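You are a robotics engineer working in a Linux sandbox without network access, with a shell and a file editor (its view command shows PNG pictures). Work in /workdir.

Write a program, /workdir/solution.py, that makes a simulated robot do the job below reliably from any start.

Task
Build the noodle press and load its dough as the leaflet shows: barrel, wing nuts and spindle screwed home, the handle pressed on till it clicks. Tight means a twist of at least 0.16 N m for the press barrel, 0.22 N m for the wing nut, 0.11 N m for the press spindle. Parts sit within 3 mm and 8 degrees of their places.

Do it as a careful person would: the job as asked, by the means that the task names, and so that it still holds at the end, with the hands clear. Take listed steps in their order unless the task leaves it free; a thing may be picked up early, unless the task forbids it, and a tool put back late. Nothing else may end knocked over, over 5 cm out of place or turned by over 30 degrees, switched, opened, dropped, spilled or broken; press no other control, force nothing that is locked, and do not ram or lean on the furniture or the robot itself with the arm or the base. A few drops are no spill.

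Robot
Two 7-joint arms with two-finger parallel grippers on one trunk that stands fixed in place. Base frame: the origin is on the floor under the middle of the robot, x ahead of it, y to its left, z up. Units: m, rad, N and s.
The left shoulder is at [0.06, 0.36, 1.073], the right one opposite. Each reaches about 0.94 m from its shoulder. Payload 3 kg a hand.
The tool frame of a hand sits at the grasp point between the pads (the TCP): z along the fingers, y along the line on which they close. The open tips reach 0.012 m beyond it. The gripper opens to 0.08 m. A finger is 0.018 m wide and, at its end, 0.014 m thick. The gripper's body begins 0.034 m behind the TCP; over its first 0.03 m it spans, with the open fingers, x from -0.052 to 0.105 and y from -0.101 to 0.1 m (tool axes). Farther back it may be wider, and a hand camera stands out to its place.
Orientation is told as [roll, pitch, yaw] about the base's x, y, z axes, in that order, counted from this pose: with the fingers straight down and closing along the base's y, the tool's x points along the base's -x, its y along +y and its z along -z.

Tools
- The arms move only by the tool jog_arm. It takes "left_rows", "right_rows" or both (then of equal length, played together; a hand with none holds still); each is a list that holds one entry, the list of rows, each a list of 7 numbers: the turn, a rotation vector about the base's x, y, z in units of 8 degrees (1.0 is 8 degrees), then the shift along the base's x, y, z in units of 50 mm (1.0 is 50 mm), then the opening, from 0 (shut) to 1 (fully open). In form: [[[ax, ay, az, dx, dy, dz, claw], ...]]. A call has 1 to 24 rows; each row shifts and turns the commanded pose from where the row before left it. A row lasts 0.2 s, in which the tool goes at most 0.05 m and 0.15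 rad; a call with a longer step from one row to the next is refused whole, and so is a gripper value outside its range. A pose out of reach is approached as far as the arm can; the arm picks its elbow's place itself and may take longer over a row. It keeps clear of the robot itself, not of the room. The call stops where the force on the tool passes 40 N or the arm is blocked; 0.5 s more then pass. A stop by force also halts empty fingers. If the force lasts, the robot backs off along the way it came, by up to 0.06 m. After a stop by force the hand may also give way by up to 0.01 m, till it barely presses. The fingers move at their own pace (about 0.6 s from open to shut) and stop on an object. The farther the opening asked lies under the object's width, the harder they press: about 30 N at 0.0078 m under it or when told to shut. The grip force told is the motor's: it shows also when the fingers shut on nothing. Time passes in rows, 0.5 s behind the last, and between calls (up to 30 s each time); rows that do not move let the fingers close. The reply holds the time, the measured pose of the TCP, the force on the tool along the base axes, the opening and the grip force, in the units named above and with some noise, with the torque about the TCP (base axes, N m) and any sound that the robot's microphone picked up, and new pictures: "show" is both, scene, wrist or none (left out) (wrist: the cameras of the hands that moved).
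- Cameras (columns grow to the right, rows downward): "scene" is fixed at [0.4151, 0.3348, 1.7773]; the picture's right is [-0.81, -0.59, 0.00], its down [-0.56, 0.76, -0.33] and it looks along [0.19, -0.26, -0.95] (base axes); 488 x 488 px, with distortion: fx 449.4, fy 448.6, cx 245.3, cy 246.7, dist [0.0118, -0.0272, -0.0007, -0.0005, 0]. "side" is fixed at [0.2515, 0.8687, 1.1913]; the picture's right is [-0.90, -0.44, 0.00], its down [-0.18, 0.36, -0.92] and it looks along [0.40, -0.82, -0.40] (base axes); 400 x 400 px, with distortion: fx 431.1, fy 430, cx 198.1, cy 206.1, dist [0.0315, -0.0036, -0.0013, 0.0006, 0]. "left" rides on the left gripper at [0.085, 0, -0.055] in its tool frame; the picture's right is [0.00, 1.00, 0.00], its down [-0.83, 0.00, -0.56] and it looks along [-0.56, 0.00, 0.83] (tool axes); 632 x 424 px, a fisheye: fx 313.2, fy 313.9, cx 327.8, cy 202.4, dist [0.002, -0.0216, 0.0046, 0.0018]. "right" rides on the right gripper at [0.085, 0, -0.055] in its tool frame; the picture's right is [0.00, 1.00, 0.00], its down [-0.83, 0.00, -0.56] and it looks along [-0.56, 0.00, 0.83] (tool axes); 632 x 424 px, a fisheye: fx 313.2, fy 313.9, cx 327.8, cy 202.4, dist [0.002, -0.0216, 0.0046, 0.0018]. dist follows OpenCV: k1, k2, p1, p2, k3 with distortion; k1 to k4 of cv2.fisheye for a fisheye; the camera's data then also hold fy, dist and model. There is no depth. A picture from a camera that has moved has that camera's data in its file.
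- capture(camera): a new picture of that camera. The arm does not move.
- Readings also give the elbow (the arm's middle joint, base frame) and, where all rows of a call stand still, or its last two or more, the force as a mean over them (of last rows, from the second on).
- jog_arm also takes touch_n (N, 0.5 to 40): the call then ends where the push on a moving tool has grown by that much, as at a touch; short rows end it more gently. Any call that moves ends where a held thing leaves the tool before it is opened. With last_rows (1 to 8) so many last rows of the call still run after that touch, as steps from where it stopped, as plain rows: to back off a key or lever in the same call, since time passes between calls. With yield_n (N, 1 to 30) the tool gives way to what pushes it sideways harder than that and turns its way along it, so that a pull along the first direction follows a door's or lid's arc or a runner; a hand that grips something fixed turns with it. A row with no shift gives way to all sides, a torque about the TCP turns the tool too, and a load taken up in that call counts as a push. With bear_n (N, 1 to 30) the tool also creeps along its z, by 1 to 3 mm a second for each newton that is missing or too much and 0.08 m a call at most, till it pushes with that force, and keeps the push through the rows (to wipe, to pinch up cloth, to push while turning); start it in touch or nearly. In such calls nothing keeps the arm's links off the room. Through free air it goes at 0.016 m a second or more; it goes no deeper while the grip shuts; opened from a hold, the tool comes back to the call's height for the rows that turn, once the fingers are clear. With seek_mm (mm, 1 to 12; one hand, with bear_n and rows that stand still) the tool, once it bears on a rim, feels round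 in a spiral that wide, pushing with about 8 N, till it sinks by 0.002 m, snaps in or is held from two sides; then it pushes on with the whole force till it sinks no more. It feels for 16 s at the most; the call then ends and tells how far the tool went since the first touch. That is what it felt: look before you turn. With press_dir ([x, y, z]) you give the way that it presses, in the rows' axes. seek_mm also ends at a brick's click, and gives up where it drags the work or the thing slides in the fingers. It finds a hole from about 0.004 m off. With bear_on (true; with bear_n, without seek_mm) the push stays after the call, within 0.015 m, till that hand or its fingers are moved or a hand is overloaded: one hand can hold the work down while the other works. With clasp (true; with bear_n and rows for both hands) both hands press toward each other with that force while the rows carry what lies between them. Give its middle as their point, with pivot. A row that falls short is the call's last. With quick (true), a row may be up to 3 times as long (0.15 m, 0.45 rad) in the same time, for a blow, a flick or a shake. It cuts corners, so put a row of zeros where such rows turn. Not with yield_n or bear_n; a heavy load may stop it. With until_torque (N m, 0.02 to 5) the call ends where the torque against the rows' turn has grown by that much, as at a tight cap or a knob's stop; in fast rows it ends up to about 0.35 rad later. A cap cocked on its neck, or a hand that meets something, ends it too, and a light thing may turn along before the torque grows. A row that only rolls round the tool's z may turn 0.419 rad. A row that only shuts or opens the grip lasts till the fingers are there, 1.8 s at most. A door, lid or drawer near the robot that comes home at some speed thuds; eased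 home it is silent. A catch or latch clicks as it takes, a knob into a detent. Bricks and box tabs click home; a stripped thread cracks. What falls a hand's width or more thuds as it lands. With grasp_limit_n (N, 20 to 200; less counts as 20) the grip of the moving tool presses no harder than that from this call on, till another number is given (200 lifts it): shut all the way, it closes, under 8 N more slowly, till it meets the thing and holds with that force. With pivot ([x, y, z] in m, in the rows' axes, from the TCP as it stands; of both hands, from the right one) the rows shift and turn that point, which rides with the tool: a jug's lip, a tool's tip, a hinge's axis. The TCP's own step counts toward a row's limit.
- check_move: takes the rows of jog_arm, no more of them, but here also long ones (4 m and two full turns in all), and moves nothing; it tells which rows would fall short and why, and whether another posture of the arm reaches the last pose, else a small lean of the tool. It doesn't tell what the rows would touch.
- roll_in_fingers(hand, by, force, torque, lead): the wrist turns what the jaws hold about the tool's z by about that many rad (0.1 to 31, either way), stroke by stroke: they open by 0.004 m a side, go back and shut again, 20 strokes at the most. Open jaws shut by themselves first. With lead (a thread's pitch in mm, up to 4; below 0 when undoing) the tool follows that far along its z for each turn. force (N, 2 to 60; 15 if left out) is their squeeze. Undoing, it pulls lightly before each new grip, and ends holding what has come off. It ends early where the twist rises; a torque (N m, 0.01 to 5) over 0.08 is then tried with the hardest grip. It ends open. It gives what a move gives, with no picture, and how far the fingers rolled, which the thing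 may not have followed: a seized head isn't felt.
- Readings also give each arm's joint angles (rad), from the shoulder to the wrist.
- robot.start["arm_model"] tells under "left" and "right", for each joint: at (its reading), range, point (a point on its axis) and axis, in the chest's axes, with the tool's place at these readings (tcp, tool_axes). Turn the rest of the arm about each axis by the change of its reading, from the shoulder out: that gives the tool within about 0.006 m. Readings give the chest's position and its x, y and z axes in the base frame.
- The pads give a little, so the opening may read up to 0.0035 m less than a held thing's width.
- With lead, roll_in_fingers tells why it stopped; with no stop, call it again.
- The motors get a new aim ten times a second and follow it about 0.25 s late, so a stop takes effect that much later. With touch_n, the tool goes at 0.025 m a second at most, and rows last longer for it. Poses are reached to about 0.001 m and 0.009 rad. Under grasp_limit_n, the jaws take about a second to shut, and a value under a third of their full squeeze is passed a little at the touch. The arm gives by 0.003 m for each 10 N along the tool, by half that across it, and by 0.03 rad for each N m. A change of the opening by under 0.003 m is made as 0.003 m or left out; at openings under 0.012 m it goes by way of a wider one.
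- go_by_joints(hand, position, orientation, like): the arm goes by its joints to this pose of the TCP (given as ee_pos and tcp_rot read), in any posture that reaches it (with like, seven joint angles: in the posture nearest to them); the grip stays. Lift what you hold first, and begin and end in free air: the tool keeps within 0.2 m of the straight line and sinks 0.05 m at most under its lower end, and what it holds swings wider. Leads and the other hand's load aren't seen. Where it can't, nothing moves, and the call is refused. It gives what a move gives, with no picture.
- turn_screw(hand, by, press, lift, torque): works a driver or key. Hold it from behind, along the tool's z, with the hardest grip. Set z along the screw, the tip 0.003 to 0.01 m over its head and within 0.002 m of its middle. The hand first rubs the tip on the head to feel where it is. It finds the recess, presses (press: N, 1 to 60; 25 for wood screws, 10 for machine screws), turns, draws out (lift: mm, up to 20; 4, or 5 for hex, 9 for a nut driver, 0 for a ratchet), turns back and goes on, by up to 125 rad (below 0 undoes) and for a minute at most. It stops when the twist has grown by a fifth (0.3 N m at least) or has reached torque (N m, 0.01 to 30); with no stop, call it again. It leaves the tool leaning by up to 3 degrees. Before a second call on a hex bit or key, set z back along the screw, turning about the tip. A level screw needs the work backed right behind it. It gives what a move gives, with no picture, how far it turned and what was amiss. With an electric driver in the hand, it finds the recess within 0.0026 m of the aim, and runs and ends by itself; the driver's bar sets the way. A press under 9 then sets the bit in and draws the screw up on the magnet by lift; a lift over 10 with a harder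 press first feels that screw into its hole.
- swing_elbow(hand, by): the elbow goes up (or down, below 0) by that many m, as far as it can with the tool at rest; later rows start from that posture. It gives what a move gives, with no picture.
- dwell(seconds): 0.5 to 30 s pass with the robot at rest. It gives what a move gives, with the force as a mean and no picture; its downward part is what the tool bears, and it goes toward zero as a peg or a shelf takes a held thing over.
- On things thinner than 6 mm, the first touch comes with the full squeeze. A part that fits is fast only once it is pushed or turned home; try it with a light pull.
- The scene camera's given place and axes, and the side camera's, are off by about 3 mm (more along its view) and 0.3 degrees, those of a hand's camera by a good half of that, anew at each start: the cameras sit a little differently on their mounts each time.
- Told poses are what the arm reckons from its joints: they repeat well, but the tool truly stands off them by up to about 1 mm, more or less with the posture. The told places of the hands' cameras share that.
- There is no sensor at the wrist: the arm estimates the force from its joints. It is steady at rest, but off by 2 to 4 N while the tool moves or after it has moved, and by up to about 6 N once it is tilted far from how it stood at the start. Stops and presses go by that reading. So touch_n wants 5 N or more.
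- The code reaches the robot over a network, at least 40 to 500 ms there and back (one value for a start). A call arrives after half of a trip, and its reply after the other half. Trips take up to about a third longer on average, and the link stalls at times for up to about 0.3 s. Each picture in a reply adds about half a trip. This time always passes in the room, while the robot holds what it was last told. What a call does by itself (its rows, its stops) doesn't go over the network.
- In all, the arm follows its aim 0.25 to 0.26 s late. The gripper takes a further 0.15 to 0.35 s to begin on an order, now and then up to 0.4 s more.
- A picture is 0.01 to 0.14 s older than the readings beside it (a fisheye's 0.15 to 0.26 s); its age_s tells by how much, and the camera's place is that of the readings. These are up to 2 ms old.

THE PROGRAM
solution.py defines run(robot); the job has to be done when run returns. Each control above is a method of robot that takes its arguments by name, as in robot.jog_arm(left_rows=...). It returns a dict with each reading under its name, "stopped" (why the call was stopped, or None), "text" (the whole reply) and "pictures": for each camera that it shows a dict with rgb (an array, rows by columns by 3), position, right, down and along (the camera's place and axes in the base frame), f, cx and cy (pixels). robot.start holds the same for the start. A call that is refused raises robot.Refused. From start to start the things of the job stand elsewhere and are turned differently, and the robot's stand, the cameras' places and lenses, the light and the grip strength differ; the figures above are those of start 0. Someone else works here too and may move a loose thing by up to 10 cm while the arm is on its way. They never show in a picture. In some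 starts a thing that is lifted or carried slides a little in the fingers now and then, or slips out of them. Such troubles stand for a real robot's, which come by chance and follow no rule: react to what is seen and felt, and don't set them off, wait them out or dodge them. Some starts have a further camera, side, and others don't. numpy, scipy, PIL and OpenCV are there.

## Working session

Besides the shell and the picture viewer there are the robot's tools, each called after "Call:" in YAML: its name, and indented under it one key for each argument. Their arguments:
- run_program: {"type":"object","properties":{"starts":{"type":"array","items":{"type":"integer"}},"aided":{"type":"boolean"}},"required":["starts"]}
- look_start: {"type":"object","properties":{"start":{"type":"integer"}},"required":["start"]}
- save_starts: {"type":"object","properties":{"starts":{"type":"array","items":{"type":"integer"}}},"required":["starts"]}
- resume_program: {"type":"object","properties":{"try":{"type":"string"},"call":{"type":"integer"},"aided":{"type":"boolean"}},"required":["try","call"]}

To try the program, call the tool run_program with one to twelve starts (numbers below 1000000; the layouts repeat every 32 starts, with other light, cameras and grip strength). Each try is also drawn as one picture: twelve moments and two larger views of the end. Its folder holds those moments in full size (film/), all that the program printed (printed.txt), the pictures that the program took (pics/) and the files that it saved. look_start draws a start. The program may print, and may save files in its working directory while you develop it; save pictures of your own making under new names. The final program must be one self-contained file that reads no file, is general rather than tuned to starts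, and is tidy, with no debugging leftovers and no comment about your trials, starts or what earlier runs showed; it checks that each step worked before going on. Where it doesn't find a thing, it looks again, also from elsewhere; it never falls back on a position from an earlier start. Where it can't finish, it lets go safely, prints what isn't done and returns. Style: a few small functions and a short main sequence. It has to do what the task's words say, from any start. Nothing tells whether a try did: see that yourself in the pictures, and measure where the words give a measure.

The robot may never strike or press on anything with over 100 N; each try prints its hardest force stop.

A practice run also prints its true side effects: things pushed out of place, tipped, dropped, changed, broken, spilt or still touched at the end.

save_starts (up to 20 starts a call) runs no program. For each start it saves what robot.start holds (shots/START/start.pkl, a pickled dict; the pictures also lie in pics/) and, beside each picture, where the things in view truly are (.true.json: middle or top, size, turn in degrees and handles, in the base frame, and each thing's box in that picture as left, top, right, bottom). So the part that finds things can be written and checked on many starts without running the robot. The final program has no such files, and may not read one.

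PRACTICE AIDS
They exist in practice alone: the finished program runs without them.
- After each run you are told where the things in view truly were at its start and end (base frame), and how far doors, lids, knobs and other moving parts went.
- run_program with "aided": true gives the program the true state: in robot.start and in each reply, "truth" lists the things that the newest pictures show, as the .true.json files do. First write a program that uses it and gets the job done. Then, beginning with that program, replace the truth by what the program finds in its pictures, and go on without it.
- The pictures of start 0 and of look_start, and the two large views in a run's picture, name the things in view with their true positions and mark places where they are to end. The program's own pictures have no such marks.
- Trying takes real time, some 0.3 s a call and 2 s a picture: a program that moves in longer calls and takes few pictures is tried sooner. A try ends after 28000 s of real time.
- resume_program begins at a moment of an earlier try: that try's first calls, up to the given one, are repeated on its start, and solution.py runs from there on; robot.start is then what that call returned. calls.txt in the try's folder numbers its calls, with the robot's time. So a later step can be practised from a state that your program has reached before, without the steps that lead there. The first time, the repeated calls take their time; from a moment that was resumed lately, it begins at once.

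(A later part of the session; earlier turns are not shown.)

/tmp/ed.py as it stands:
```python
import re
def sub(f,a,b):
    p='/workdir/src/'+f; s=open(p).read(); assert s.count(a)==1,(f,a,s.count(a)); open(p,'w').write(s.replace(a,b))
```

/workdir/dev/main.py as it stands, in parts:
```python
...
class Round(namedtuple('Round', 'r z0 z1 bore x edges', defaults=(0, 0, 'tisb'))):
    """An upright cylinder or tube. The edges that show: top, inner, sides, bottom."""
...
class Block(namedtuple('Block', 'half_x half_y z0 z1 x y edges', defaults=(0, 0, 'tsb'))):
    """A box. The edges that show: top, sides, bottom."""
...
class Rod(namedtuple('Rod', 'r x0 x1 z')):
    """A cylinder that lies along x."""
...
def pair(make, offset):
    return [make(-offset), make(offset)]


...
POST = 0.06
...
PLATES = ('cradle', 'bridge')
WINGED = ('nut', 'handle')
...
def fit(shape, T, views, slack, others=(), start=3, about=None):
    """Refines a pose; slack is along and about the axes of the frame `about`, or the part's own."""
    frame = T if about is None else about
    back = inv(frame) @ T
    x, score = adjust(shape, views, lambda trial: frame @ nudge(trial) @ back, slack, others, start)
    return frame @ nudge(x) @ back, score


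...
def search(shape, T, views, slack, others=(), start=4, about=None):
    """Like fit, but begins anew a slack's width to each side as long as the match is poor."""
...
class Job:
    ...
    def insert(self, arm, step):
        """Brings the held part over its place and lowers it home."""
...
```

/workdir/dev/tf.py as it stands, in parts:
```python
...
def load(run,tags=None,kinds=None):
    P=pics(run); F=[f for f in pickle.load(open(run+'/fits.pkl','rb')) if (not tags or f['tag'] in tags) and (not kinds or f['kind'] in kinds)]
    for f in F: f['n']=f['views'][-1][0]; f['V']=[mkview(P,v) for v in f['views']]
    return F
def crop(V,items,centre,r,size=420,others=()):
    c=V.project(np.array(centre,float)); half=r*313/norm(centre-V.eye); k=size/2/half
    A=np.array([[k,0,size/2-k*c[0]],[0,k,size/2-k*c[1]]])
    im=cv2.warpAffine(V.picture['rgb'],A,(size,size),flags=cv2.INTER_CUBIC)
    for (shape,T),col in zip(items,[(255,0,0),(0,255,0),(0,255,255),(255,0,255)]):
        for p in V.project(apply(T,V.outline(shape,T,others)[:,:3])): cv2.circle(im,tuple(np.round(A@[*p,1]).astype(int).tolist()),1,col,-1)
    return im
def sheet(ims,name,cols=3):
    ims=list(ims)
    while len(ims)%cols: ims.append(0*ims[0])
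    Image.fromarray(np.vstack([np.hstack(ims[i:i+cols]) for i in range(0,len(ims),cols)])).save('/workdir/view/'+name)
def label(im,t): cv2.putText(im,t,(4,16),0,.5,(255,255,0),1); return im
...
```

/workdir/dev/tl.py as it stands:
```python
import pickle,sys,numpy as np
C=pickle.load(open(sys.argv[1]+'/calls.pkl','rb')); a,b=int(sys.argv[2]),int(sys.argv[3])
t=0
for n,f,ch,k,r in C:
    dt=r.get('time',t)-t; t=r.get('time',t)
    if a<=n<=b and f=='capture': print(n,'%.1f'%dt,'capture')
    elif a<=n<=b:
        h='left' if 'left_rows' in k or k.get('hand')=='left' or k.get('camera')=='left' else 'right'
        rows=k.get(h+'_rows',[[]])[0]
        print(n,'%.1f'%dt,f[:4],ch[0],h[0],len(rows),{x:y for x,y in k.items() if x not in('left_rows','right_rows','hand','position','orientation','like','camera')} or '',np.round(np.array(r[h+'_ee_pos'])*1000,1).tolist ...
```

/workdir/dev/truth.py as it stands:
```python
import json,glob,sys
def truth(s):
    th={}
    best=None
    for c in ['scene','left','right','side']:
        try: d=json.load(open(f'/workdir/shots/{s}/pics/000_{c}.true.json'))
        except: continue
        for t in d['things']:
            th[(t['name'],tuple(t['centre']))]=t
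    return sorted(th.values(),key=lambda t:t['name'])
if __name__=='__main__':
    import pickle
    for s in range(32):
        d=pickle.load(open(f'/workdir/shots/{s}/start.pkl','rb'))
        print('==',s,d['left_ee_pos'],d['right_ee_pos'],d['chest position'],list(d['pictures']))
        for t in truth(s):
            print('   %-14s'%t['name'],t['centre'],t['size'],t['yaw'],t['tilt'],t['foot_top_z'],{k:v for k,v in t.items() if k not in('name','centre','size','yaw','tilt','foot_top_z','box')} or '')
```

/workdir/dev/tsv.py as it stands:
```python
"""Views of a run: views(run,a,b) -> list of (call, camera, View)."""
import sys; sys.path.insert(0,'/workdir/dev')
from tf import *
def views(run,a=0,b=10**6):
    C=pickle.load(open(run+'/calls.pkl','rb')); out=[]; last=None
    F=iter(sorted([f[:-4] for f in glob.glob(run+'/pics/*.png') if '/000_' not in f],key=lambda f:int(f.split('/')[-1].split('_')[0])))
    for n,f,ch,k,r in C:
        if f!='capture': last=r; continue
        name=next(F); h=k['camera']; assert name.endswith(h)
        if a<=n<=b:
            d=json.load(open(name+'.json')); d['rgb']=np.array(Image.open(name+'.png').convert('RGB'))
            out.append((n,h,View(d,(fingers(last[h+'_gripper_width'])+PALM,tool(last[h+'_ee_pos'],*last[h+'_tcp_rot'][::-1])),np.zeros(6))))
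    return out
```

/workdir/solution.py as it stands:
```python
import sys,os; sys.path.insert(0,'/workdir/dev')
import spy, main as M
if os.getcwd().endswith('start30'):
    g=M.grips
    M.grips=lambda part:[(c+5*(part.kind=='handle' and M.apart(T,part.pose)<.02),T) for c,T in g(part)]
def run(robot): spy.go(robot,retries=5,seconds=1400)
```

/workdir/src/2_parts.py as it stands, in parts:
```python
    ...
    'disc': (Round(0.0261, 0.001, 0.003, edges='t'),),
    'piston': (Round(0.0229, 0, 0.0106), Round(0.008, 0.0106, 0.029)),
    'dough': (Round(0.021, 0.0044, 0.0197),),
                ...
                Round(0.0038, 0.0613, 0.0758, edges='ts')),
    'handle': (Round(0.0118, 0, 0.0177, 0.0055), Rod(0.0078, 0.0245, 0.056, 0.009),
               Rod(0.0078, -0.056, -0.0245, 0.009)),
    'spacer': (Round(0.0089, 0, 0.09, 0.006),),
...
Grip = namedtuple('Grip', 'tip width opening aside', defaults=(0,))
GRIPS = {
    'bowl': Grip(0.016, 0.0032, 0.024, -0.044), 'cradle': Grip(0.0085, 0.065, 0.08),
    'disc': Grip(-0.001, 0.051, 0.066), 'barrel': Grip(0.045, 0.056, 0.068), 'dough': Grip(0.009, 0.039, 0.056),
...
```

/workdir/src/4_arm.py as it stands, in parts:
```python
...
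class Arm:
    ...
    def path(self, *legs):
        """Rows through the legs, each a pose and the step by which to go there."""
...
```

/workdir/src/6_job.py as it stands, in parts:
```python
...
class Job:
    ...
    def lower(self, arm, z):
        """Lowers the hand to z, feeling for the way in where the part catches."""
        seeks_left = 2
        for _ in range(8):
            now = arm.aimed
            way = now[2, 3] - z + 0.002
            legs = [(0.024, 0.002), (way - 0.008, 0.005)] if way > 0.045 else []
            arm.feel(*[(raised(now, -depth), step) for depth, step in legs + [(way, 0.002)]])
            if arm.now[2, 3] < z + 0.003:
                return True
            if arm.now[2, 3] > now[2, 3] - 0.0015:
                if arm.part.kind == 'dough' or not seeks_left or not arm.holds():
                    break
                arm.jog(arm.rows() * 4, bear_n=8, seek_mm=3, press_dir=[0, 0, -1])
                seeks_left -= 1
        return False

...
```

```bash
cd /workdir; for r in runs/0{26,29,33,34,35}_*; do echo -n "${r#runs/} "; sed -n '/do disc/,/do barrel/p' $r/log.txt | grep -E "close|rise|pick|measure_hold" | awk '!/measure_hold/||!s++' | sed -E 's/^#[0-9]+ [0-9]+s r[0-9]+ +//; s/stopped in row.*hand\): //; s/F \[.*Tz [-0-9.]+//; s/, /,/g; s/open 0.000//; s/measure_hold disc/mh/; s/the held thing left the tool/LEFT/' | tr '\n' '|' | cut -c1-260; echo; done; python3 dev/tl.py runs/035_start30 82 90; python3 dev/tl.py runs/035_start119 374 390; sed -n '/do handle/,$p' runs/035_start119/log.txt | cut -c1-150
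```

```text
026_start0 close True w 0.0513 g 29.7  z 765.8|mh 0.83 d [0.8,-1.4,-0.7][-0.0,0.0,-0.0]|

026_start1 pick left [509.1,244.4,765.3]  w 0.066 g 0.5 TOUCH |close True w 0.0509 g 32.5  z 765.4|mh 0.86 d [1.1,0.1,-1.9][-0.0,0.0,0.0]|

026_start2 close True w 0.0510 g 36.3  z 764.0|rise left [695.5,136.1,841.6]  w 0.0351 g 0.0 LEFT |close True w 0.0512 g 37.2  z 764.4|mh 0.83 d [0.5,0.4,-0.7][-0.0,0.0,-0.0]|

026_start5 close True w 0.0510 g 29.8  z 764.8|mh 0.84 d [1.2,0.6,-1.0][-0.0,0.0,0.0]|

029_start34 close True w 0.0513 g 33.8  z 765.4|mh 0.82 d [0.9,-0.0,-1.3][-0.0,0.0,-0.0]|rise left [729.7,-37.3,831.3]  w 0.0663 g 0.1 e tool passed its limit at 40 N (the readings are from after the stop) |

029_start36 pick left [663.8,159.8,765.1]  w 0.0657 g 0.1 TOUCH |close True w 0.0509 g 33.2  z 765.2|mh 0.90 d [0.9,-0.0,-0.1][-0.0,0.0,-0.0]|

029_start53 close True w 0.0508 g 42.9  z 764.7|mh 0.88 d [-0.6,-0.4,0.7][-0.0,0.0,0.0]|

029_start58 pick left [527.7,258.4,765.2]  w 0.0655 g 0.0 TOUCH |close True w 0.0510 g 37.7  z 765.7|mh 0.85 d [0.4,-0.6,-1.4][0.0,0.0,-0.0]|

033_start105 pick left [613.9,259.5,765.4]  w 0.0656 g 0.0 TOUCH |close True w 0.0510 g 36.7  z 765.5|mh 0.85 d [1.5,-0.3,-1.1][0.0,0.0,-0.0]|

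033_start126 close True w 0.0510 g 30.6  z 765.2|mh 0.83 d [-0.4,0.1,-0.8][0.0,0.0,0.0]|

033_start149 close True w 0.0512 g 27.7  z 764.5|rise left [407.6,268.4,853.4]  w 0.0403 g 0.4 LEFT |close True w 0.0512 g 27.8  z 764.5|mh 0.86 d [-2.1,-0.4,2.5][-0.0,0.0,-0.0]|

033_start34 close True w 0.0511 g 34.0  z 763.0|rise left [694.7,133.5,872.8]  w 0.0 g 26.6 LEFT |close True w 0.0513 g 34.4  z 764.4|mh 0.82 d [0.9,-0.4,-0.9][0.0,0.0,-0.0]|

034_start119 pick left [448.1,261.3,765.6]  w 0.0658 g 0.0 TOUCH |close True w 0.0510 g 29.8  z 765.7|mh 0.83 d [0.9,0.5,-1.1][-0.0,0.0,-0.0]|

034_start120 pick left [612.0,253.2,765.8]  w 0.0657 g 0.1 TOUCH |close True w 0.0512 g 28.9  z 765.8|mh 0.86 d [0.6,-0.0,-1.4][-0.0,0.0,-0.0]|

034_start147 close True w 0.0511 g 34.9  z 765.0|mh 0.75 d [0.7,-0.5,-1.6][0.0,0.0,-0.0]|

034_start157 close True w 0.0510 g 32.1  z 765.0|mh 0.80 d [0.1,-0.6,-1.0][-0.0,0.0,-0.0]|

035_start119 pick left [447.9,260.4,765.7]  w 0.0655 g 0.1 TOUCH |close True w 0.0510 g 29.9  z 765.8|mh 0.91 d [-2.8,0.6,2.7][0.0,0.0,-0.0]|

035_start2 close True w 0.0512 g 37.3  z 764.4|rise left [695.0,136.1,893.2]  w 0.0 g 20.3 LEFT thud|close True w 0.0512 g 37.2  z 764.3|mh 0.81 d [-1.5,0.5,1.8][0.0,0.0,-0.0]|

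035_start21 close True w 0.0510 g 41.9  z 764.1|mh 0.85 d [1.5,0.0,-1.1][-0.0,0.0,-0.0]|

035_start30 pick left [638.5,154.2,764.6]  w 0.0658 g 0.0 TOUCH |close True w 0.0510 g 34.3  z 764.7|mh 0.89 d [0.0,-0.9,-0.2][-0.0,0.0,-0.0]|

82 0.0 capture
83 1.5 jog_ insert l 3  [711.6, -24.7, 948.7] [-0.2, -0.3, -49.2] w0.0658 g33.8 Fz -0.6 Tz 0.21 
84 3.8 jog_ lower l 24 {'touch_n': 6} [712.7, -24.8, 922.1] [0.0, -0.4, -49.2] w0.0658 g33.5 Fz -2.1 Tz 0.15 STOP
85 5.4 jog_ lower l 24 {'touch_n': 6} [712.3, -24.7, 846.4] [0.1, -0.5, -49.2] w0.0658 g33.7 Fz -0.2 Tz 0.16 
86 2.5 jog_ lower l 9 {'touch_n': 6} [712.7, -24.9, 819.9] [0.1, -0.3, -49.2] w0.0658 g33.5 Fz 2.4 Tz 0.07 
87 1.4 jog_ rise l 11  [711.1, -24.2, 819.7] [0.1, -0.3, -49.2] w0.0798 g0.2 Fz 2.0 Tz 0.13 STOP
88 2.9 jog_ rise l 11  [711.2, -24.0, 999.2] [0.1, -0.3, -49.3] w0.0798 g0.0 Fz 1.8 Tz 0.21 
89 0.0 capture
90 2.4 go_b travel l 0  [638.2, 155.8, 998.9] [0.1, -0.1, -31.1] w0.0798 g0.1 Fz 0.8 Tz 0.0 
374 3.0 jog_ descend r 12  [596.0, -256.0, 799.1] [0.0, 0.0, 89.9] w0.0367 g0.2 Fz 0.8 Tz 0.15 
375 0.0 capture
376 3.7 jog_ pick r 11 {'touch_n': 6} [596.7, -254.8, 759.0] [0.0, 0.0, 89.9] w0.0367 g0.0 Fz 1.4 Tz 0.16 
377 1.4 jog_ grip r 2  [596.7, -254.9, 759.0] [0.0, 0.0, 89.5] w0.0235 g29.9 Fz 1.3 Tz 0.19 
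378 3.8 jog_ rise r 16  [596.0, -255.2, 1041.0] [0.0, -0.1, 89.5] w0.0235 g29.9 Fz -1.4 Tz 0.06 
379 2.6 go_b travel r 0  [580.2, 79.3, 1040.8] [0.0, 0.1, 74.0] w0.0235 g30.1 Fz -1.2 Tz 0.13 
380 0.0 capture
381 2.6 jog_ descend r 5  [578.8, 85.6, 995.4] [0.0, 0.2, 73.5] w0.0235 g29.6 Fz 0.2 Tz 0.05 
382 0.0 capture
383 1.4 jog_ insert r 3  [579.4, 84.8, 983.1] [0.3, -0.3, 73.0] w0.0235 g29.8 Fz -0.2 Tz 0.11 
384 1.6 jog_ lower r 10 {'touch_n': 6} [579.3, 83.8, 979.5] [0.3, -0.3, 73.0] w0.0235 g30.0 Fz -0.9 Tz -0.03 STOP
385 1.2 jog_ lower r 8 {'touch_n': 6} [579.4, 83.9, 979.5] [0.3, -0.3, 73.0] w0.0235 g29.7 Fz -0.8 Tz 0.0 STOP
386 3.5 jog_ lower r 4 {'bear_n': 8, 'seek_mm': 3, 'press_dir': [0, 0, -1]} [580.5, 81.8, 966.8] [-0.1, -0.7, 72.9] w0.0235 g30.2 Fz 1.3 Tz 0.2 STOP
387 1.0 jog_ lower r 2 {'touch_n': 6} [580.5, 81.8, 966.8] [-0.1, -0.7, 72.9] w0.0235 g29.5 Fz 6.3 Tz 0.19 
388 3.2 jog_ rise r 7  [580.3, 81.8, 1041.5] [-0.1, -0.7, 72.9] w0.0385 g0.0 Fz 0.7 Tz 0.22 
389 0.0 capture
390 2.9 go_b travel r 0  [420.1, -330.0, 1050.4] [0.1, -0.1, 0.1] w0.0385 g0.0 Fz 1.0 Tz 0.03 
#370 867s r4962 do handle pressed on
#372 870s r4972     locate handle [596.0,-255.8,744.0][0.0,0.0,90.0] 0.82
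#375 876s r4989     locate handle [596.2,-254.6,744.0][0.0,0.0,89.6] 0.65
#377 881s r5004     close True w 0.0235 g 29.9 open 0.000 z 759.0
#380 887s r5034     measure_hold handle 0.63 d [3.1,-1.0,-2.0][0.0,0.0,-0.2]
#380 887s r5034     measure_hold handle 0.64 d [0.4,-0.0,-0.1][-0.0,0.5,-0.0]
#380 887s r5034     follow_stand stand 0.83 d [-0.3,0.3,0.0][0.0,0.0,-0.0]
#380 887s r5034     measure spindle 0.00 d [-0.0,0.0,0.0][0.0,0.0,-0.0]
#382 890s r5048     measure_hold handle 0.64 d [1.0,0.1,-0.4][0.0,0.0,0.0]
#382 890s r5048     measure_hold handle 0.65 d [0.5,0.0,-0.2][0.0,0.6,0.0]
#382 890s r5048     follow_stand stand 0.85 d [-0.2,-0.1,0.0][0.0,0.0,-0.0]
#382 890s r5048     measure spindle 0.69 d [-0.4,0.7,0.0][0.0,0.0,0.0]
#384 893s r5068     lower right [579.3, 83.8, 979.5] F [2.1, 0.9, -0.9] Tz -0.03 w 0.0235 g 30.0 stopped in row 5 (right hand): TOUCH 
#385 894s r5080     lower right [579.4, 83.9, 979.5] F [2.1, 0.9, -0.8] Tz 0.0 w 0.0235 g 29.7 stopped in row 3 (right hand): TOUCH 
#386 898s r5119     lower right [580.5, 81.8, 966.8] F [1.6, 0.8, 1.3] Tz 0.2 w 0.0235 g 30.2 row 4 (right hand): it sank and bears again, or is held 
#387 899s r5129     lower True [-2.7,-0.3,214.1][-0.1,-0.7,-0.6] F [0.2, -0.2, 6.3]
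#389 902s r5147     follow_stand stand 0.86 d [-0.0,-0.0,0.0][0.0,0.0,-0.1]
#389 902s r5147     inspect handle 0.60 d [-0.2,-2.0,2.6][0.0,0.0,0.3]
#390 905s r5154 END
```

```bash
cd /workdir; cat > /tmp/v3.py <<'E'
import sys; sys.path.insert(0,'/workdir/dev')
from tf import *
ims=[]
for run in ('035_start119','035_start2','035_start21'):
    F=load('runs/'+run,['measure_hold'],['disc']); f=F[0]
    ims.append(label(crop(f['V'][-1],[(f['shape'],f['T0']),(f['shape'],f['T'])],f['T0'][:3,3],.05,450),run))
for run in ('035_start119','035_start2','035_start30'):
    F=load('runs/'+run,['measure_hold'],['handle']); f=F[0]; g=F[-1]
    A=g['about']@inv(f['about'])
    ims.append(label(crop(g['V'][-1],[(f['shape'],A@f['T0']),(f['shape'],g['T'])],g['T'][:3,3],.04,450),run))
sheet(ims,'d35.png',3)
E
python3 /tmp/v3.py; grep -h "measure_hold handle" runs/03[45]_*/log.txt | cut -c1-110 | awk 'NR%4==1'
```

```text
#384 931s r4390     measure_hold handle 0.59 d [2.4,-0.5,-1.6][0.0,0.0,-0.2]
#385 938s r4626     measure_hold handle 0.65 d [2.3,0.1,-2.4][0.0,0.0,0.6]
#397 957s r4566     measure_hold handle 0.69 d [2.0,0.6,-1.1][0.0,0.0,0.4]
#380 887s r5034     measure_hold handle 0.63 d [3.1,-1.0,-2.0][0.0,0.0,-0.2]
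#450 1165s r6084     measure_hold handle 0.66 d [2.4,0.3,-1.4][0.0,0.0,-0.0]
#363 915s r4977     measure_hold handle 0.60 d [2.5,-0.9,-1.0][0.0,0.0,0.2]
#376 910s r5014     measure_hold handle 0.59 d [0.2,-0.0,0.0][0.0,0.0,0.5]
```

View /workdir/view/d35.png

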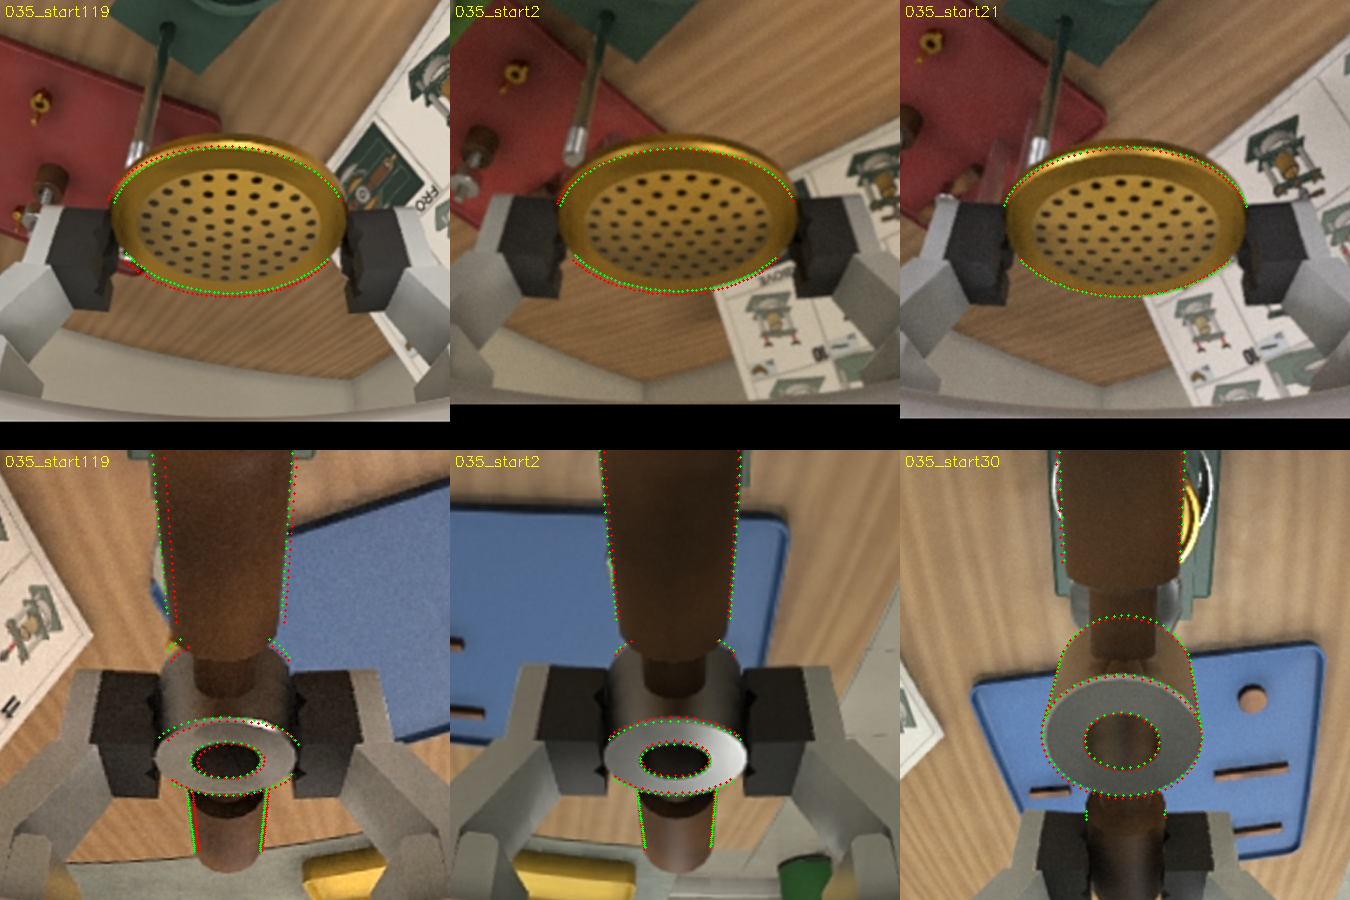

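```bash
cd /workdir; cat > /tmp/d4.py <<'E'
import sys; sys.path.insert(0,'/workdir/dev')
from tf import *
S={}
for run in sorted(glob.glob('runs/03[45]_*')+glob.glob('runs/029_*')):
    F=load(run,['measure_hold']); groups=[]
    for f in F:
        if groups and groups[-1][0]['kind']==f['kind'] and f['n']-groups[-1][-1]['n']<=3: groups[-1].append(f)
        else: groups.append([f])
    for g in groups:
        f=g[0]; H0=inv(f['about'])@f['T0']; l=g[-2]; A=l['about']; H1=inv(A)@l['T']
        yaw=0.03*(f['kind'] in PLATES+WINGED)
        T,sc=search(f['shape'],A@H0,l['V'],(.002,.0007,0,0,0,yaw),about=A)
        S.setdefault(f['kind'],[]).append(np.r_[(H1-H0)[:3,3]*1000,l['score'],(inv(A)@T-H0)[:2,3]*1000,sc])
for k,v in S.items():
    v=np.array(v); print(k,len(v),'free dx,dy,dz,score | fixed z: dx,dy,score\n   median',np.round(np.median(v,0),2).tolist(),'\n   sd',np.round(v.std(0),2).tolist(),' score gain',np.round(np.sort(v[:,3]-v[:,6])[-4:],2).tolist())
E
python3 /tmp/d4.py
```

```text
bowl 12 free dx,dy,dz,score | fixed z: dx,dy,score
   median [-1.06, -0.57, 0.84, 0.57, -0.1, -1.29, 0.52] 
   sd [1.15, 0.89, 0.88, 0.04, 0.98, 0.52, 0.05]  score gain [0.08, 0.09, 0.11, 0.12]
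cradle 13 free dx,dy,dz,score | fixed z: dx,dy,score
   median [-0.2, -0.24, -0.36, 0.55, -0.04, -0.07, 0.48] 
   sd [0.73, 0.54, 0.99, 0.1, 0.63, 0.62, 0.09]  score gain [0.08, 0.1, 0.1, 0.27]
disc 12 free dx,dy,dz,score | fixed z: dx,dy,score
   median [0.37, -0.42, -1.27, 0.89, -1.58, -0.45, 0.78] 
   sd [1.03, 0.45, 1.21, 0.03, 1.57, 0.45, 0.08]  score gain [0.17, 0.19, 0.24, 0.25]
barrel 12 free dx,dy,dz,score | fixed z: dx,dy,score
   median [-0.11, -0.5, -0.32, 0.5, -0.6, -0.48, 0.47] 
   sd [0.48, 0.48, 0.89, 0.04, 0.52, 0.53, 0.06]  score gain [0.06, 0.08, 0.12, 0.13]
piston 12 free dx,dy,dz,score | fixed z: dx,dy,score
   median [-2.04, -0.3, 1.2, 0.63, -1.18, -0.16, 0.55] 
   sd [0.54, 0.54, 0.95, 0.05, 0.32, 0.53, 0.05]  score gain [0.08, 0.08, 0.11, 0.11]
spacer 24 free dx,dy,dz,score | fixed z: dx,dy,score
   median [-0.61, 0.14, 0.23, 0.73, -0.3, 0.13, 0.7] 
   sd [0.76, 0.36, 0.75, 0.07, 0.54, 0.36, 0.07]  score gain [0.09, 0.12, 0.14, 0.15]
bridge 11 free dx,dy,dz,score | fixed z: dx,dy,score
   median [-0.9, -0.11, 0.13, 0.67, -0.11, -0.3, 0.55] 
   sd [0.8, 0.5, 1.58, 0.07, 0.79, 1.19, 0.09]  score gain [0.16, 0.16, 0.21, 0.28]
nut 20 free dx,dy,dz,score | fixed z: dx,dy,score
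   median [0.01, 0.21, -0.23, 0.6, -0.33, 0.2, 0.58] 
   sd [0.47, 0.37, 0.56, 0.04, 0.54, 0.36, 0.03]  score gain [0.03, 0.06, 0.08, 0.09]
spindle 10 free dx,dy,dz,score | fixed z: dx,dy,score
   median [-0.64, 0.23, -0.22, 0.55, -0.87, 0.21, 0.53] 
   sd [0.3, 0.35, 0.51, 0.03, 0.56, 0.32, 0.05]  score gain [0.03, 0.04, 0.04, 0.05]
handle 9 free dx,dy,dz,score | fixed z: dx,dy,score
   median [2.5, 0.2, -1.48, 0.64, 0.07, 0.16, 0.57] 
   sd [1.11, 0.48, 0.79, 0.03, 0.43, 0.46, 0.02]  score gain [0.07, 0.07, 0.1, 0.14]
```

```bash
cd /workdir; cat > /tmp/d5.py <<'E'
import sys; sys.path.insert(0,'/workdir/dev')
from tf import *
kind=sys.argv[1]
MOD={'handle':(lambda p:(Round(p[0],0,p[1],p[2]),Rod(p[3],.0245,.056,p[4]),Rod(p[3],-.056,-.0245,p[4])),[11.8,17.7,5.5,7.8,9]),
 'piston':(lambda p:(Round(p[0],p[4],p[1]),Round(p[2],p[1],p[3])),[22.9,10.6,8,29,0]),
 'disc':(lambda p:(Round(p[0],p[1],p[2],edges='tb'),),[26.1,0.3,3.7]),
 'spindle':(lambda p:(Round(p[0],p[1],p[2]),Round(.0054,0,.048,edges='sb'),Round(p[3],p[2],p[4],edges='ts')),[13.6,48,61.3,3.8,75.8]),
 'bridge':(lambda p:(Block(p[0],p[1],0,p[2]),Round(p[3],p[2],p[4],p[5]),*pair(lambda x:Round(p[6],p[2],p[2],x=x,edges='t'),POST)),[75,15,9.6,12.7,17.7,7.8,4.6]),
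 'bowl':(lambda p:(Round(p[0],p[1],p[2],p[0]-.0011,edges='tsb'),),[44.6,4,36])}
mk,p=MOD[kind]; p=np.array(p,float)
D=[]
for run in sorted(glob.glob('runs/03[45]_*')+glob.glob('runs/029_*')):
    F=load(run,['measure_hold'],[kind])
    if len(F)<4: continue
    f=F[0]; l=F[2]; H0=inv(f['about'])@f['T0']
    if kind=='bridge': H0=inv(F[3]['about'])@F[3]['T']
    D.append((l['V'],l['about'],H0))
yaw=0.03*(kind in PLATES+WINGED)
def ev(p,z=0):
    sh=mk(p/1000); out=[]
    for V,A,H0 in D:
        T,sc=fit(sh,A@H0,V,(.002,.0007,z,0,0,yaw),(),4,about=A); out.append([*(inv(A)@T-H0)[:3,3]*1000,sc])
    return np.array(out)
def rep(t,p):
    a,b=ev(p),ev(p,.003); print(kind,t,np.round(p,2).tolist(),'\n  fixed',np.round(np.median(a,0),2).tolist(),np.round(a.std(0),2).tolist(),'\n  free ',np.round(np.median(b,0),2).tolist(),np.round(b.std(0),2).tolist())
rep('old',p); best=ev(p)[:,3].mean()
for step in (.4,.2,.1):
    for it in range(4):
        ch=False
        for i in range(len(p)):
            for d in (step,-step):
                q=p.copy(); q[i]+=d; s=ev(q)[:,3].mean()
                if s>best+.002: best,p,ch=s,q,True; break
        if not ch: break
rep('new',p)
E
for k in handle piston disc spindle; do OMP_NUM_THREADS=1 python3 /tmp/d5.py $k > /tmp/o_$k.txt & done; wait; cat /tmp/o_{handle,piston,disc,spindle}.txt
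```

```text
handle old [11.8, 17.7, 5.5, 7.8, 9.0] 
  fixed [0.07, 0.16, 0.0, 0.57] [0.43, 0.46, 0.0, 0.02] 
  free  [2.22, 0.2, -1.28, 0.63] [1.02, 0.48, 0.72, 0.03]
handle new [11.5, 18.1, 5.5, 8.2, 8.2] 
  fixed [0.58, 0.23, 0.0, 0.76] [0.44, 0.48, 0.0, 0.07] 
  free  [0.11, 0.28, 0.2, 0.76] [0.68, 0.48, 0.39, 0.08]
piston old [22.9, 10.6, 8.0, 29.0, 0.0] 
  fixed [-0.6, -0.05, 0.0, 0.51] [0.54, 0.39, 0.0, 0.06] 
  free  [-1.79, -0.16, 1.07, 0.63] [0.54, 0.49, 0.54, 0.09]
piston new [23.1, 10.6, 8.0, 28.2, 0.1] 
  fixed [-1.4, -0.09, 0.0, 0.67] [0.37, 0.51, 0.0, 0.06] 
  free  [-1.31, -0.06, 0.02, 0.7] [0.3, 0.52, 0.4, 0.04]
disc old [26.1, 0.3, 3.7] 
  fixed [0.24, -0.39, 0.0, 0.49] [0.69, 0.46, 0.0, 0.08] 
  free  [0.15, -0.42, -0.46, 0.63] [0.93, 0.46, 1.18, 0.04]
disc new [26.5, 1.0, 3.3] 
  fixed [-0.62, -0.42, 0.0, 0.76] [0.51, 0.44, 0.0, 0.13] 
  free  [-0.85, -0.42, -0.04, 0.82] [1.07, 0.44, 1.22, 0.04]
spindle old [13.6, 48.0, 61.3, 3.8, 75.8] 
  fixed [-0.89, 0.09, 0.0, 0.51] [0.56, 0.25, 0.0, 0.04] 
  free  [-0.55, 0.23, -0.29, 0.55] [0.3, 0.3, 0.47, 0.04]
spindle new [13.5, 47.4, 61.3, 3.4, 75.8] 
  fixed [-1.11, 0.1, 0.0, 0.53] [0.48, 0.4, 0.0, 0.04] 
  free  [-1.21, 0.12, -0.01, 0.55] [0.25, 0.41, 0.43, 0.04]
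```

```bash
cd /workdir; cat > /tmp/e2.py <<'E'
import sys; sys.path.insert(0,'/tmp')
from ed import sub
sub('2_parts.py',"""(Round(0.0118, 0, 0.0177, 0.0055), Rod(0.0078, 0.0245, 0.056, 0.009),
               Rod(0.0078, -0.056, -0.0245, 0.009)),""","""(Round(0.0116, 0, 0.018, 0.0055), Rod(0.0082, 0.0245, 0.056, 0.0082),
               Rod(0.0082, -0.056, -0.0245, 0.0082)),""")
sub('2_parts.py',"(Round(0.0229, 0, 0.0106), Round(0.008, 0.0106, 0.029))","(Round(0.023, 0, 0.0106), Round(0.008, 0.0106, 0.0283))")
sub('2_parts.py',"Grip(0.0085, 0.065, 0.08)","Grip(0.0095, 0.065, 0.08)")
sub('6_job.py','''        """Lowers the hand to z, feeling for the way in where the part catches."""''','''        """Lowers the hand a little past z and eases off, feeling for the way in where the part catches."""''')
sub('6_job.py',"legs + [(way, 0.002)]])","legs + [(way, 0.002), (way - 0.0019, 0.002)]])")
E
python3 /tmp/e2.py && python3 dev/build.py && cat /tmp/t8.py && (time python3 /tmp/t8.py) 2>&1 | tail -20
```

```text
import sys,time; sys.path.insert(0,'/workdir/dev')
from tsv import *
from tfind import perr,truth
cv2.setNumThreads(1)
for s in [34,4,18,105,22,122,147,149,157,130,119,103][int(sys.argv[1])::2]:
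    V=[v for n,h,v in views('/workdir/runs/032_start%d'%s)]; P=[Plan(V[a:b]) for a,b in ((0,4),(4,8),(8,11),(11,14))]; T=truth(s%32); t=time.time()
    kinds=['stand']+[st.kind for st in STEPS]; F=recognise(kinds,P[:2],[],.76); t1=time.time()
    for p in F: kinds.remove(p.kind)
    G=recognise(kinds,P,[(p.shape,p.pose) for p in F],.7) if kinds else []
    print(s,'%.0f %.0f'%(t1-t,time.time()-t1),len(F),kinds,len(G),[(p.kind,mm(perr(p,T)[0])) for p in F+G if norm(perr(p,T)[0])>.006],[(p.kind,round(tilt(p.pose)/DEG),perr(p,T)[1]['tilt']) for p in F+G if p.kind in PLATES],flush=True)
Traceback (most recent call last):
  File "/tmp/t8.py", line 5, in <module>
    for s in [34,4,18,105,22,122,147,149,157,130,119,103][int(sys.argv[1])::2]:
                                                              ~~~~~~~~^^^
IndexError: list index out of range

real	0m0.359s
user	0m0.505s
sys	0m0.048s
```

View /workdir/runs/035_start30/film.png

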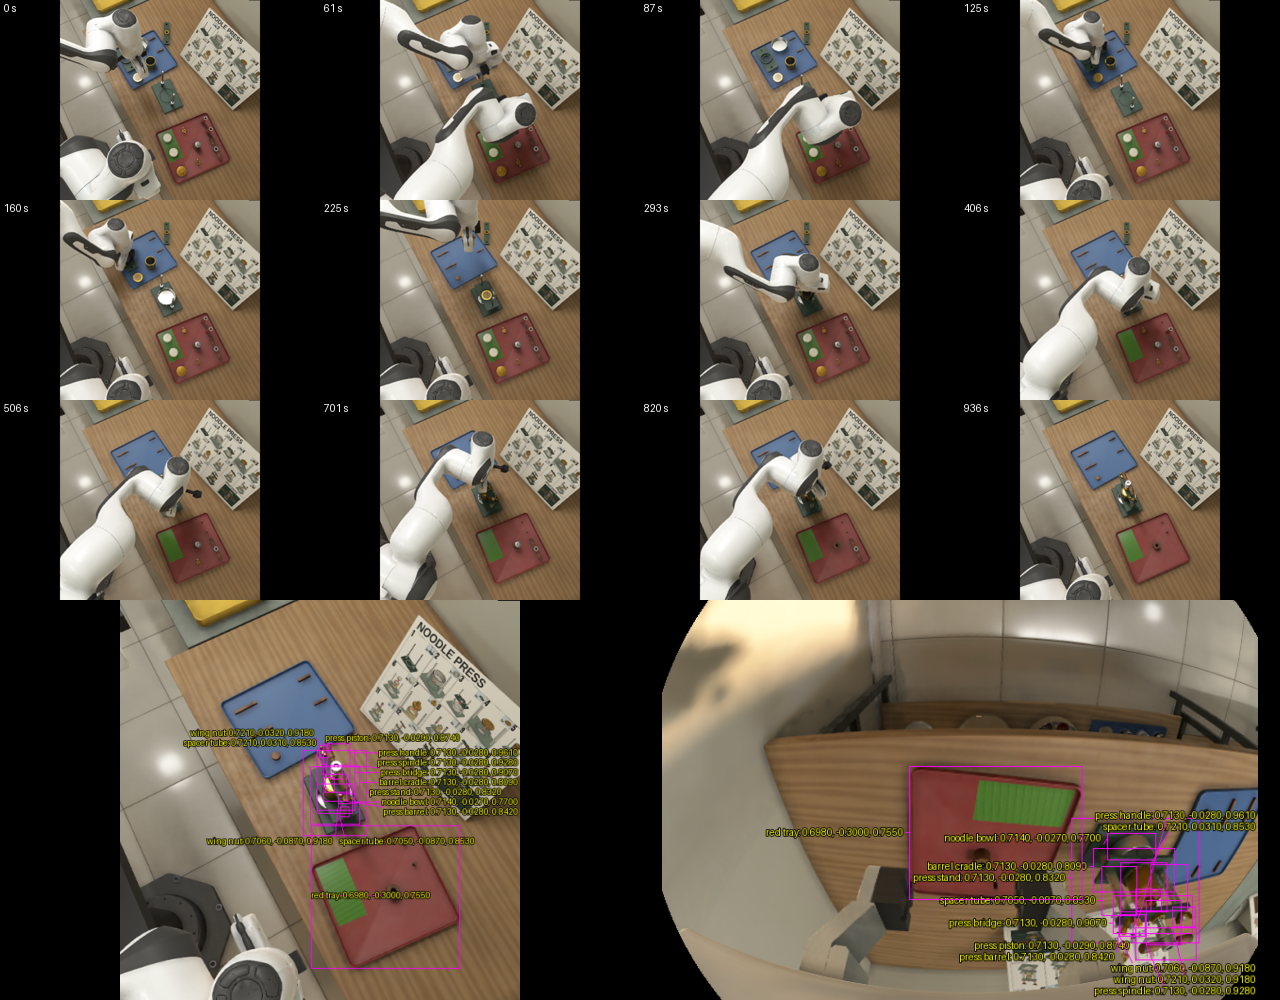

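```bash
cd /workdir; (OMP_NUM_THREADS=1 python3 /tmp/t8.py 0 & OMP_NUM_THREADS=1 python3 /tmp/t8.py 1 & for s in 3 12; do G=1 python3 dev/mock.py $s; done & for s in 17 28; do G=1 python3 dev/mock.py $s; done; wait) 2>&1 | cut -c1-200; python3 -m pyflakes dev/main.py 2>/dev/null; awk 'length>125' dev/main.py | wc -l; wc -l dev/main.py
```

```text
The press is built and loaded.
17 371 calls 837 s [-0.11 -0.02]
The press is built and loaded.
3 373 calls 838 s [-0.01 -0.04]
The press is built and loaded.
12 350 calls 783 s [-0.  0.]
The press is built and loaded.
28 352 calls 788 s [0. 0.]
4 51 0 15 [] 0 [] [('bridge', 0, 0), ('cradle', 7, 7)]
34 51 0 15 [] 0 [] [('cradle', 0, 0), ('bridge', 31, 30)]
105 30 0 15 [] 0 [('disc', [2.6, -0.1, -10.0])] [('bridge', 1, 0), ('cradle', 1, 0)]
18 31 0 15 [] 0 [] [('cradle', 1, 0), ('bridge', 6, 9)]
122 30 0 15 [] 0 [('cradle', [-3.0, -2.5, 5.5]), ('stand', [0.3, -6.2, 0.0])] [('cradle', 0, 0), ('bridge', 29, 29)]
22 37 0 15 [] 0 [] [('bridge', 7, 7), ('cradle', 1, 0)]
149 30 1 14 ['dough'] 1 [] [('cradle', 2, 0), ('bridge', 31, 31)]
147 28 0 15 [] 0 [] [('cradle', 0, 0), ('bridge', 20, 20)]
130 29 0 15 [] 0 [] [('cradle', 0, 0), ('bridge', 30, 30)]
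157 31 0 15 [] 0 [] [('bridge', 25, 25), ('cradle', 1, 0)]
103 28 0 15 [] 0 [('stand', [0.3, 6.0, 0.0])] [('cradle', 1, 0), ('bridge', 8, 7)]
119 30 2 13 ['dough', 'piston'] 2 [] [('bridge', 1, 0), ('cradle', 1, 0)]
1
1324 dev/main.py
```

```bash
cd /workdir; awk 'length>125' dev/main.py; cp dev/main.py solution.py; cp solution.py /tmp/solution_v36.py
```

```text
    return cheapest([(cost + arm.strain(T) + 0.2 * min(0.6, norm((now - T)[:3, :3])), T) for cost, T in grips(part)], extra)[1]
```

Call:
run_program:
  starts: [227,231,233,242]

```text
start 227: the program ran to its end; ended at 981 s after 414 calls; force stops 0; side effects: none; picture: runs/036_start227/film.png
truly, at the start (base frame, m): press stand middle [0.721, 0.039, 0.832], turned -86.0 degrees; noodle bowl middle [0.659, 0.361, 0.762], turned -88.0 degrees; barrel cradle middle [0.512, 0.283, 0.762], turned 63.0 degrees; noodle disc middle [0.563, 0.194, 0.755], turned -88.0 degrees; press piston middle [0.55, -0.335, 0.758], turned -90.0 degrees; press bridge middle [0.554, 0.128, 0.758], turned 163.0 degrees; dough lump middle [0.55, -0.167, 0.756], turned -90.0 degrees; spacer tube middle [0.745, -0.16, 0.789], turned -90.0 degrees; dough lump middle [0.55, -0.242, 0.756], turned -90.0 degrees; spacer tube middle [0.745, -0.215, 0.789], turned -90.0 degrees; press barrel middle [0.659, 0.226, 0.774], turned -88.0 degrees; wing nut middle [0.64, -0.165, 0.754], turned -90.0 degrees; wing nut middle [0.64, -0.33, 0.754], turned -90.0 degrees; press spindle middle [0.665, -0.255, 0.782], turned -90.0 degrees; press handle middle [0.745, -0.305, 0.753], turned -90.0 degrees; blue tray middle [0.644, 0.285, 0.746], turned -88.0 degrees
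truly, at the end (base frame, m): press stand middle [0.71, -0.004, 0.832], turned -87.0 degrees; noodle bowl middle [0.711, -0.004, 0.77], turned -138.0 degrees; barrel cradle middle [0.71, -0.004, 0.809], turned 94.0 degrees; noodle disc middle [0.71, -0.005, 0.81], turned 171.0 degrees; press piston middle [0.71, -0.005, 0.874], turned -41.0 degrees; press bridge middle [0.711, -0.004, 0.907], turned 93.0 degrees; dough lump middle [0.71, -0.003, 0.824], turned -67.0 degrees; spacer tube middle [0.713, -0.063, 0.853], turned -107.0 degrees; dough lump middle [0.71, -0.003, 0.848], turned -57.0 degrees; spacer tube middle [0.707, 0.056, 0.853], turned -71.0 degrees; press barrel middle [0.71, -0.004, 0.842], turned -154.0 degrees; wing nut middle [0.713, -0.063, 0.918], turned 108.0 degrees; wing nut middle [0.707, 0.056, 0.918], turned 99.0 degrees; press spindle middle [0.711, -0.004, 0.928], turned 81.0 degrees; press handle middle [0.711, -0.004, 0.961], turned -87.0 degrees; red tray middle [0.645, -0.25, 0.755], turned -90.0 degrees
Looking again: the piston slipped.
The press is built and loaded.

start 231: the program ran to its end; ended at 941 s after 385 calls; force stops 0; side effects: none; picture: runs/036_start231/film.png
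truly, at the start (base frame, m): press stand middle [0.559, 0.067, 0.832], turned -75.0 degrees; noodle bowl middle [0.53, 0.425, 0.762], turned -89.0 degrees; barrel cradle middle [0.387, 0.096, 0.749], turned -166.0 degrees; noodle disc middle [0.428, 0.261, 0.755], turned -89.0 degrees; press piston middle [0.412, -0.294, 0.758], turned -87.0 degrees; press bridge middle [0.694, 0.447, 0.757], turned -143.0 degrees; dough lump middle [0.404, -0.126, 0.756], turned -87.0 degrees; spacer tube middle [0.598, -0.11, 0.789], turned -87.0 degrees; dough lump middle [0.407, -0.201, 0.756], turned -87.0 degrees; spacer tube middle [0.601, -0.165, 0.789], turned -87.0 degrees; press barrel middle [0.525, 0.29, 0.774], turned -89.0 degrees; wing nut middle [0.494, -0.12, 0.754], turned -87.0 degrees; wing nut middle [0.501, -0.284, 0.754], turned -87.0 degrees; press spindle middle [0.523, -0.208, 0.782], turned -87.0 degrees; press handle middle [0.605, -0.254, 0.753], turned -87.0 degrees; leaflet middle [0.811, 0.072, 0.873], turned -82.0 degrees
truly, at the end (base frame, m): press stand middle [0.559, 0.067, 0.832], turned -75.0 degrees; noodle bowl middle [0.558, 0.067, 0.77], turned -119.0 degrees; barrel cradle middle [0.559, 0.067, 0.809], turned -74.0 degrees; noodle disc middle [0.56, 0.067, 0.81], turned -109.0 degrees; press piston middle [0.559, 0.066, 0.874], turned -37.0 degrees; press bridge middle [0.558, 0.068, 0.907], turned -75.0 degrees; dough lump middle [0.558, 0.068, 0.848], turned -68.0 degrees; spacer tube middle [0.542, 0.125, 0.853], turned -72.0 degrees; dough lump middle [0.559, 0.067, 0.824], turned -57.0 degrees; spacer tube middle [0.575, 0.01, 0.853], turned -81.0 degrees; press barrel middle [0.559, 0.067, 0.842], turned -145.0 degrees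; wing nut middle [0.574, 0.009, 0.918], turned -26.0 degrees; wing nut middle [0.543, 0.125, 0.918], turned -61.0 degrees; press spindle middle [0.558, 0.068, 0.928], turned 86.0 degrees; press handle middle [0.558, 0.068, 0.961], turned -75.0 degrees; blue tray middle [0.512, 0.349, 0.746], turned -89.0 degrees
Looking again: the bridge was missed.
The press is built and loaded.

start 233: the program ran to its end; ended at 985 s after 427 calls; force stops 0; side effects: none; picture: runs/036_start233/film.png
truly, at the start (base frame, m): press stand middle [0.76, 0.076, 0.832], turned -115.0 degrees; noodle bowl middle [0.722, 0.419, 0.762], turned -92.0 degrees; barrel cradle middle [0.597, 0.408, 0.762], turned -81.0 degrees; noodle disc middle [0.612, 0.261, 0.755], turned -92.0 degrees; press piston middle [0.6, -0.285, 0.758], turned -90.0 degrees; press bridge middle [0.893, 0.419, 0.749], turned 69.0 degrees; dough lump middle [0.6, -0.117, 0.756], turned -90.0 degrees; spacer tube middle [0.795, -0.11, 0.789], turned -90.0 degrees; dough lump middle [0.6, -0.192, 0.756], turned -90.0 degrees; spacer tube middle [0.795, -0.165, 0.789], turned -90.0 degrees; press barrel middle [0.71, 0.285, 0.774], turned -92.0 degrees; wing nut middle [0.69, -0.115, 0.754], turned -90.0 degrees; wing nut middle [0.69, -0.28, 0.754], turned -90.0 degrees; press spindle middle [0.715, -0.205, 0.782], turned -90.0 degrees; press handle middle [0.795, -0.255, 0.753], turned -90.0 degrees; blue tray middle [0.701, 0.345, 0.746], turned -92.0 degrees
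truly, at the end (base frame, m): press stand middle [0.641, 0.058, 0.832], turned -116.0 degrees; noodle bowl middle [0.64, 0.059, 0.77], turned -165.0 degrees; barrel cradle middle [0.641, 0.059, 0.809], turned -116.0 degrees; noodle disc middle [0.64, 0.057, 0.81], turned -154.0 degrees; press piston middle [0.64, 0.058, 0.874], turned -78.0 degrees; press bridge middle [0.64, 0.058, 0.907], turned 64.0 degrees; dough lump middle [0.64, 0.061, 0.848], turned -96.0 degrees; spacer tube middle [0.614, 0.004, 0.853], turned -69.0 degrees; dough lump middle [0.639, 0.06, 0.824], turned -91.0 degrees; spacer tube middle [0.667, 0.112, 0.853], turned -63.0 degrees; press barrel middle [0.641, 0.059, 0.842], turned 170.0 degrees; wing nut middle [0.614, 0.004, 0.918], turned -31.0 degrees; wing nut middle [0.667, 0.112, 0.918], turned -92.0 degrees; press spindle middle [0.64, 0.058, 0.928], turned 81.0 degrees; press handle middle [0.64, 0.058, 0.961], turned -116.0 degrees; blue tray middle [0.701, 0.345, 0.746], turned -92.0 degrees
Looking again: the spacer slipped.
The press is built and loaded.

start 242: the program ran to its end; ended at 1063 s after 456 calls; force stops 0; side effects: none; picture: runs/036_start242/film.png
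truly, at the start (base frame, m): press stand middle [0.741, 0.051, 0.832], turned -71.0 degrees; noodle bowl middle [0.723, 0.426, 0.762], turned -95.0 degrees; barrel cradle middle [0.592, 0.474, 0.762], turned 66.0 degrees; noodle disc middle [0.605, 0.274, 0.755], turned -95.0 degrees; press piston middle [0.598, -0.283, 0.758], turned -91.0 degrees; press bridge middle [0.866, 0.447, 0.76], turned 176.0 degrees; dough lump middle [0.601, -0.115, 0.756], turned -91.0 degrees; spacer tube middle [0.796, -0.111, 0.789], turned -91.0 degrees; dough lump middle [0.6, -0.19, 0.756], turned -91.0 degrees; spacer tube middle [0.795, -0.166, 0.789], turned -91.0 degrees; press barrel middle [0.704, 0.292, 0.774], turned -95.0 degrees; wing nut middle [0.691, -0.114, 0.754], turned -91.0 degrees; wing nut middle [0.688, -0.279, 0.754], turned -91.0 degrees; press spindle middle [0.714, -0.205, 0.782], turned -91.0 degrees; press handle middle [0.794, -0.256, 0.753], turned -91.0 degrees; red tray middle [0.694, -0.199, 0.755], turned -91.0 degrees
truly, at the end (base frame, m): press stand middle [0.684, 0.061, 0.832], turned -74.0 degrees; noodle bowl middle [0.684, 0.061, 0.77], turned -126.0 degrees; barrel cradle middle [0.684, 0.061, 0.809], turned 106.0 degrees; noodle disc middle [0.684, 0.061, 0.81], turned -114.0 degrees; press piston middle [0.684, 0.06, 0.874], turned -40.0 degrees; press bridge middle [0.683, 0.061, 0.907], turned 105.0 degrees; dough lump middle [0.682, 0.061, 0.848], turned -55.0 degrees; spacer tube middle [0.7, 0.003, 0.853], turned -76.0 degrees; dough lump middle [0.683, 0.061, 0.824], turned -46.0 degrees; spacer tube middle [0.668, 0.118, 0.853], turned -67.0 degrees; press barrel middle [0.684, 0.061, 0.842], turned -148.0 degrees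; wing nut middle [0.667, 0.118, 0.918], turned -23.0 degrees; wing nut middle [0.7, 0.003, 0.918], turned -79.0 degrees; press spindle middle [0.683, 0.061, 0.928], turned 80.0 degrees; press handle middle [0.683, 0.061, 0.961], turned -74.0 degrees; blue tray middle [0.698, 0.353, 0.746], turned -95.0 degrees
Looking again: the dough slipped.
Looking again: the dough slipped.
The press is built and loaded.
```

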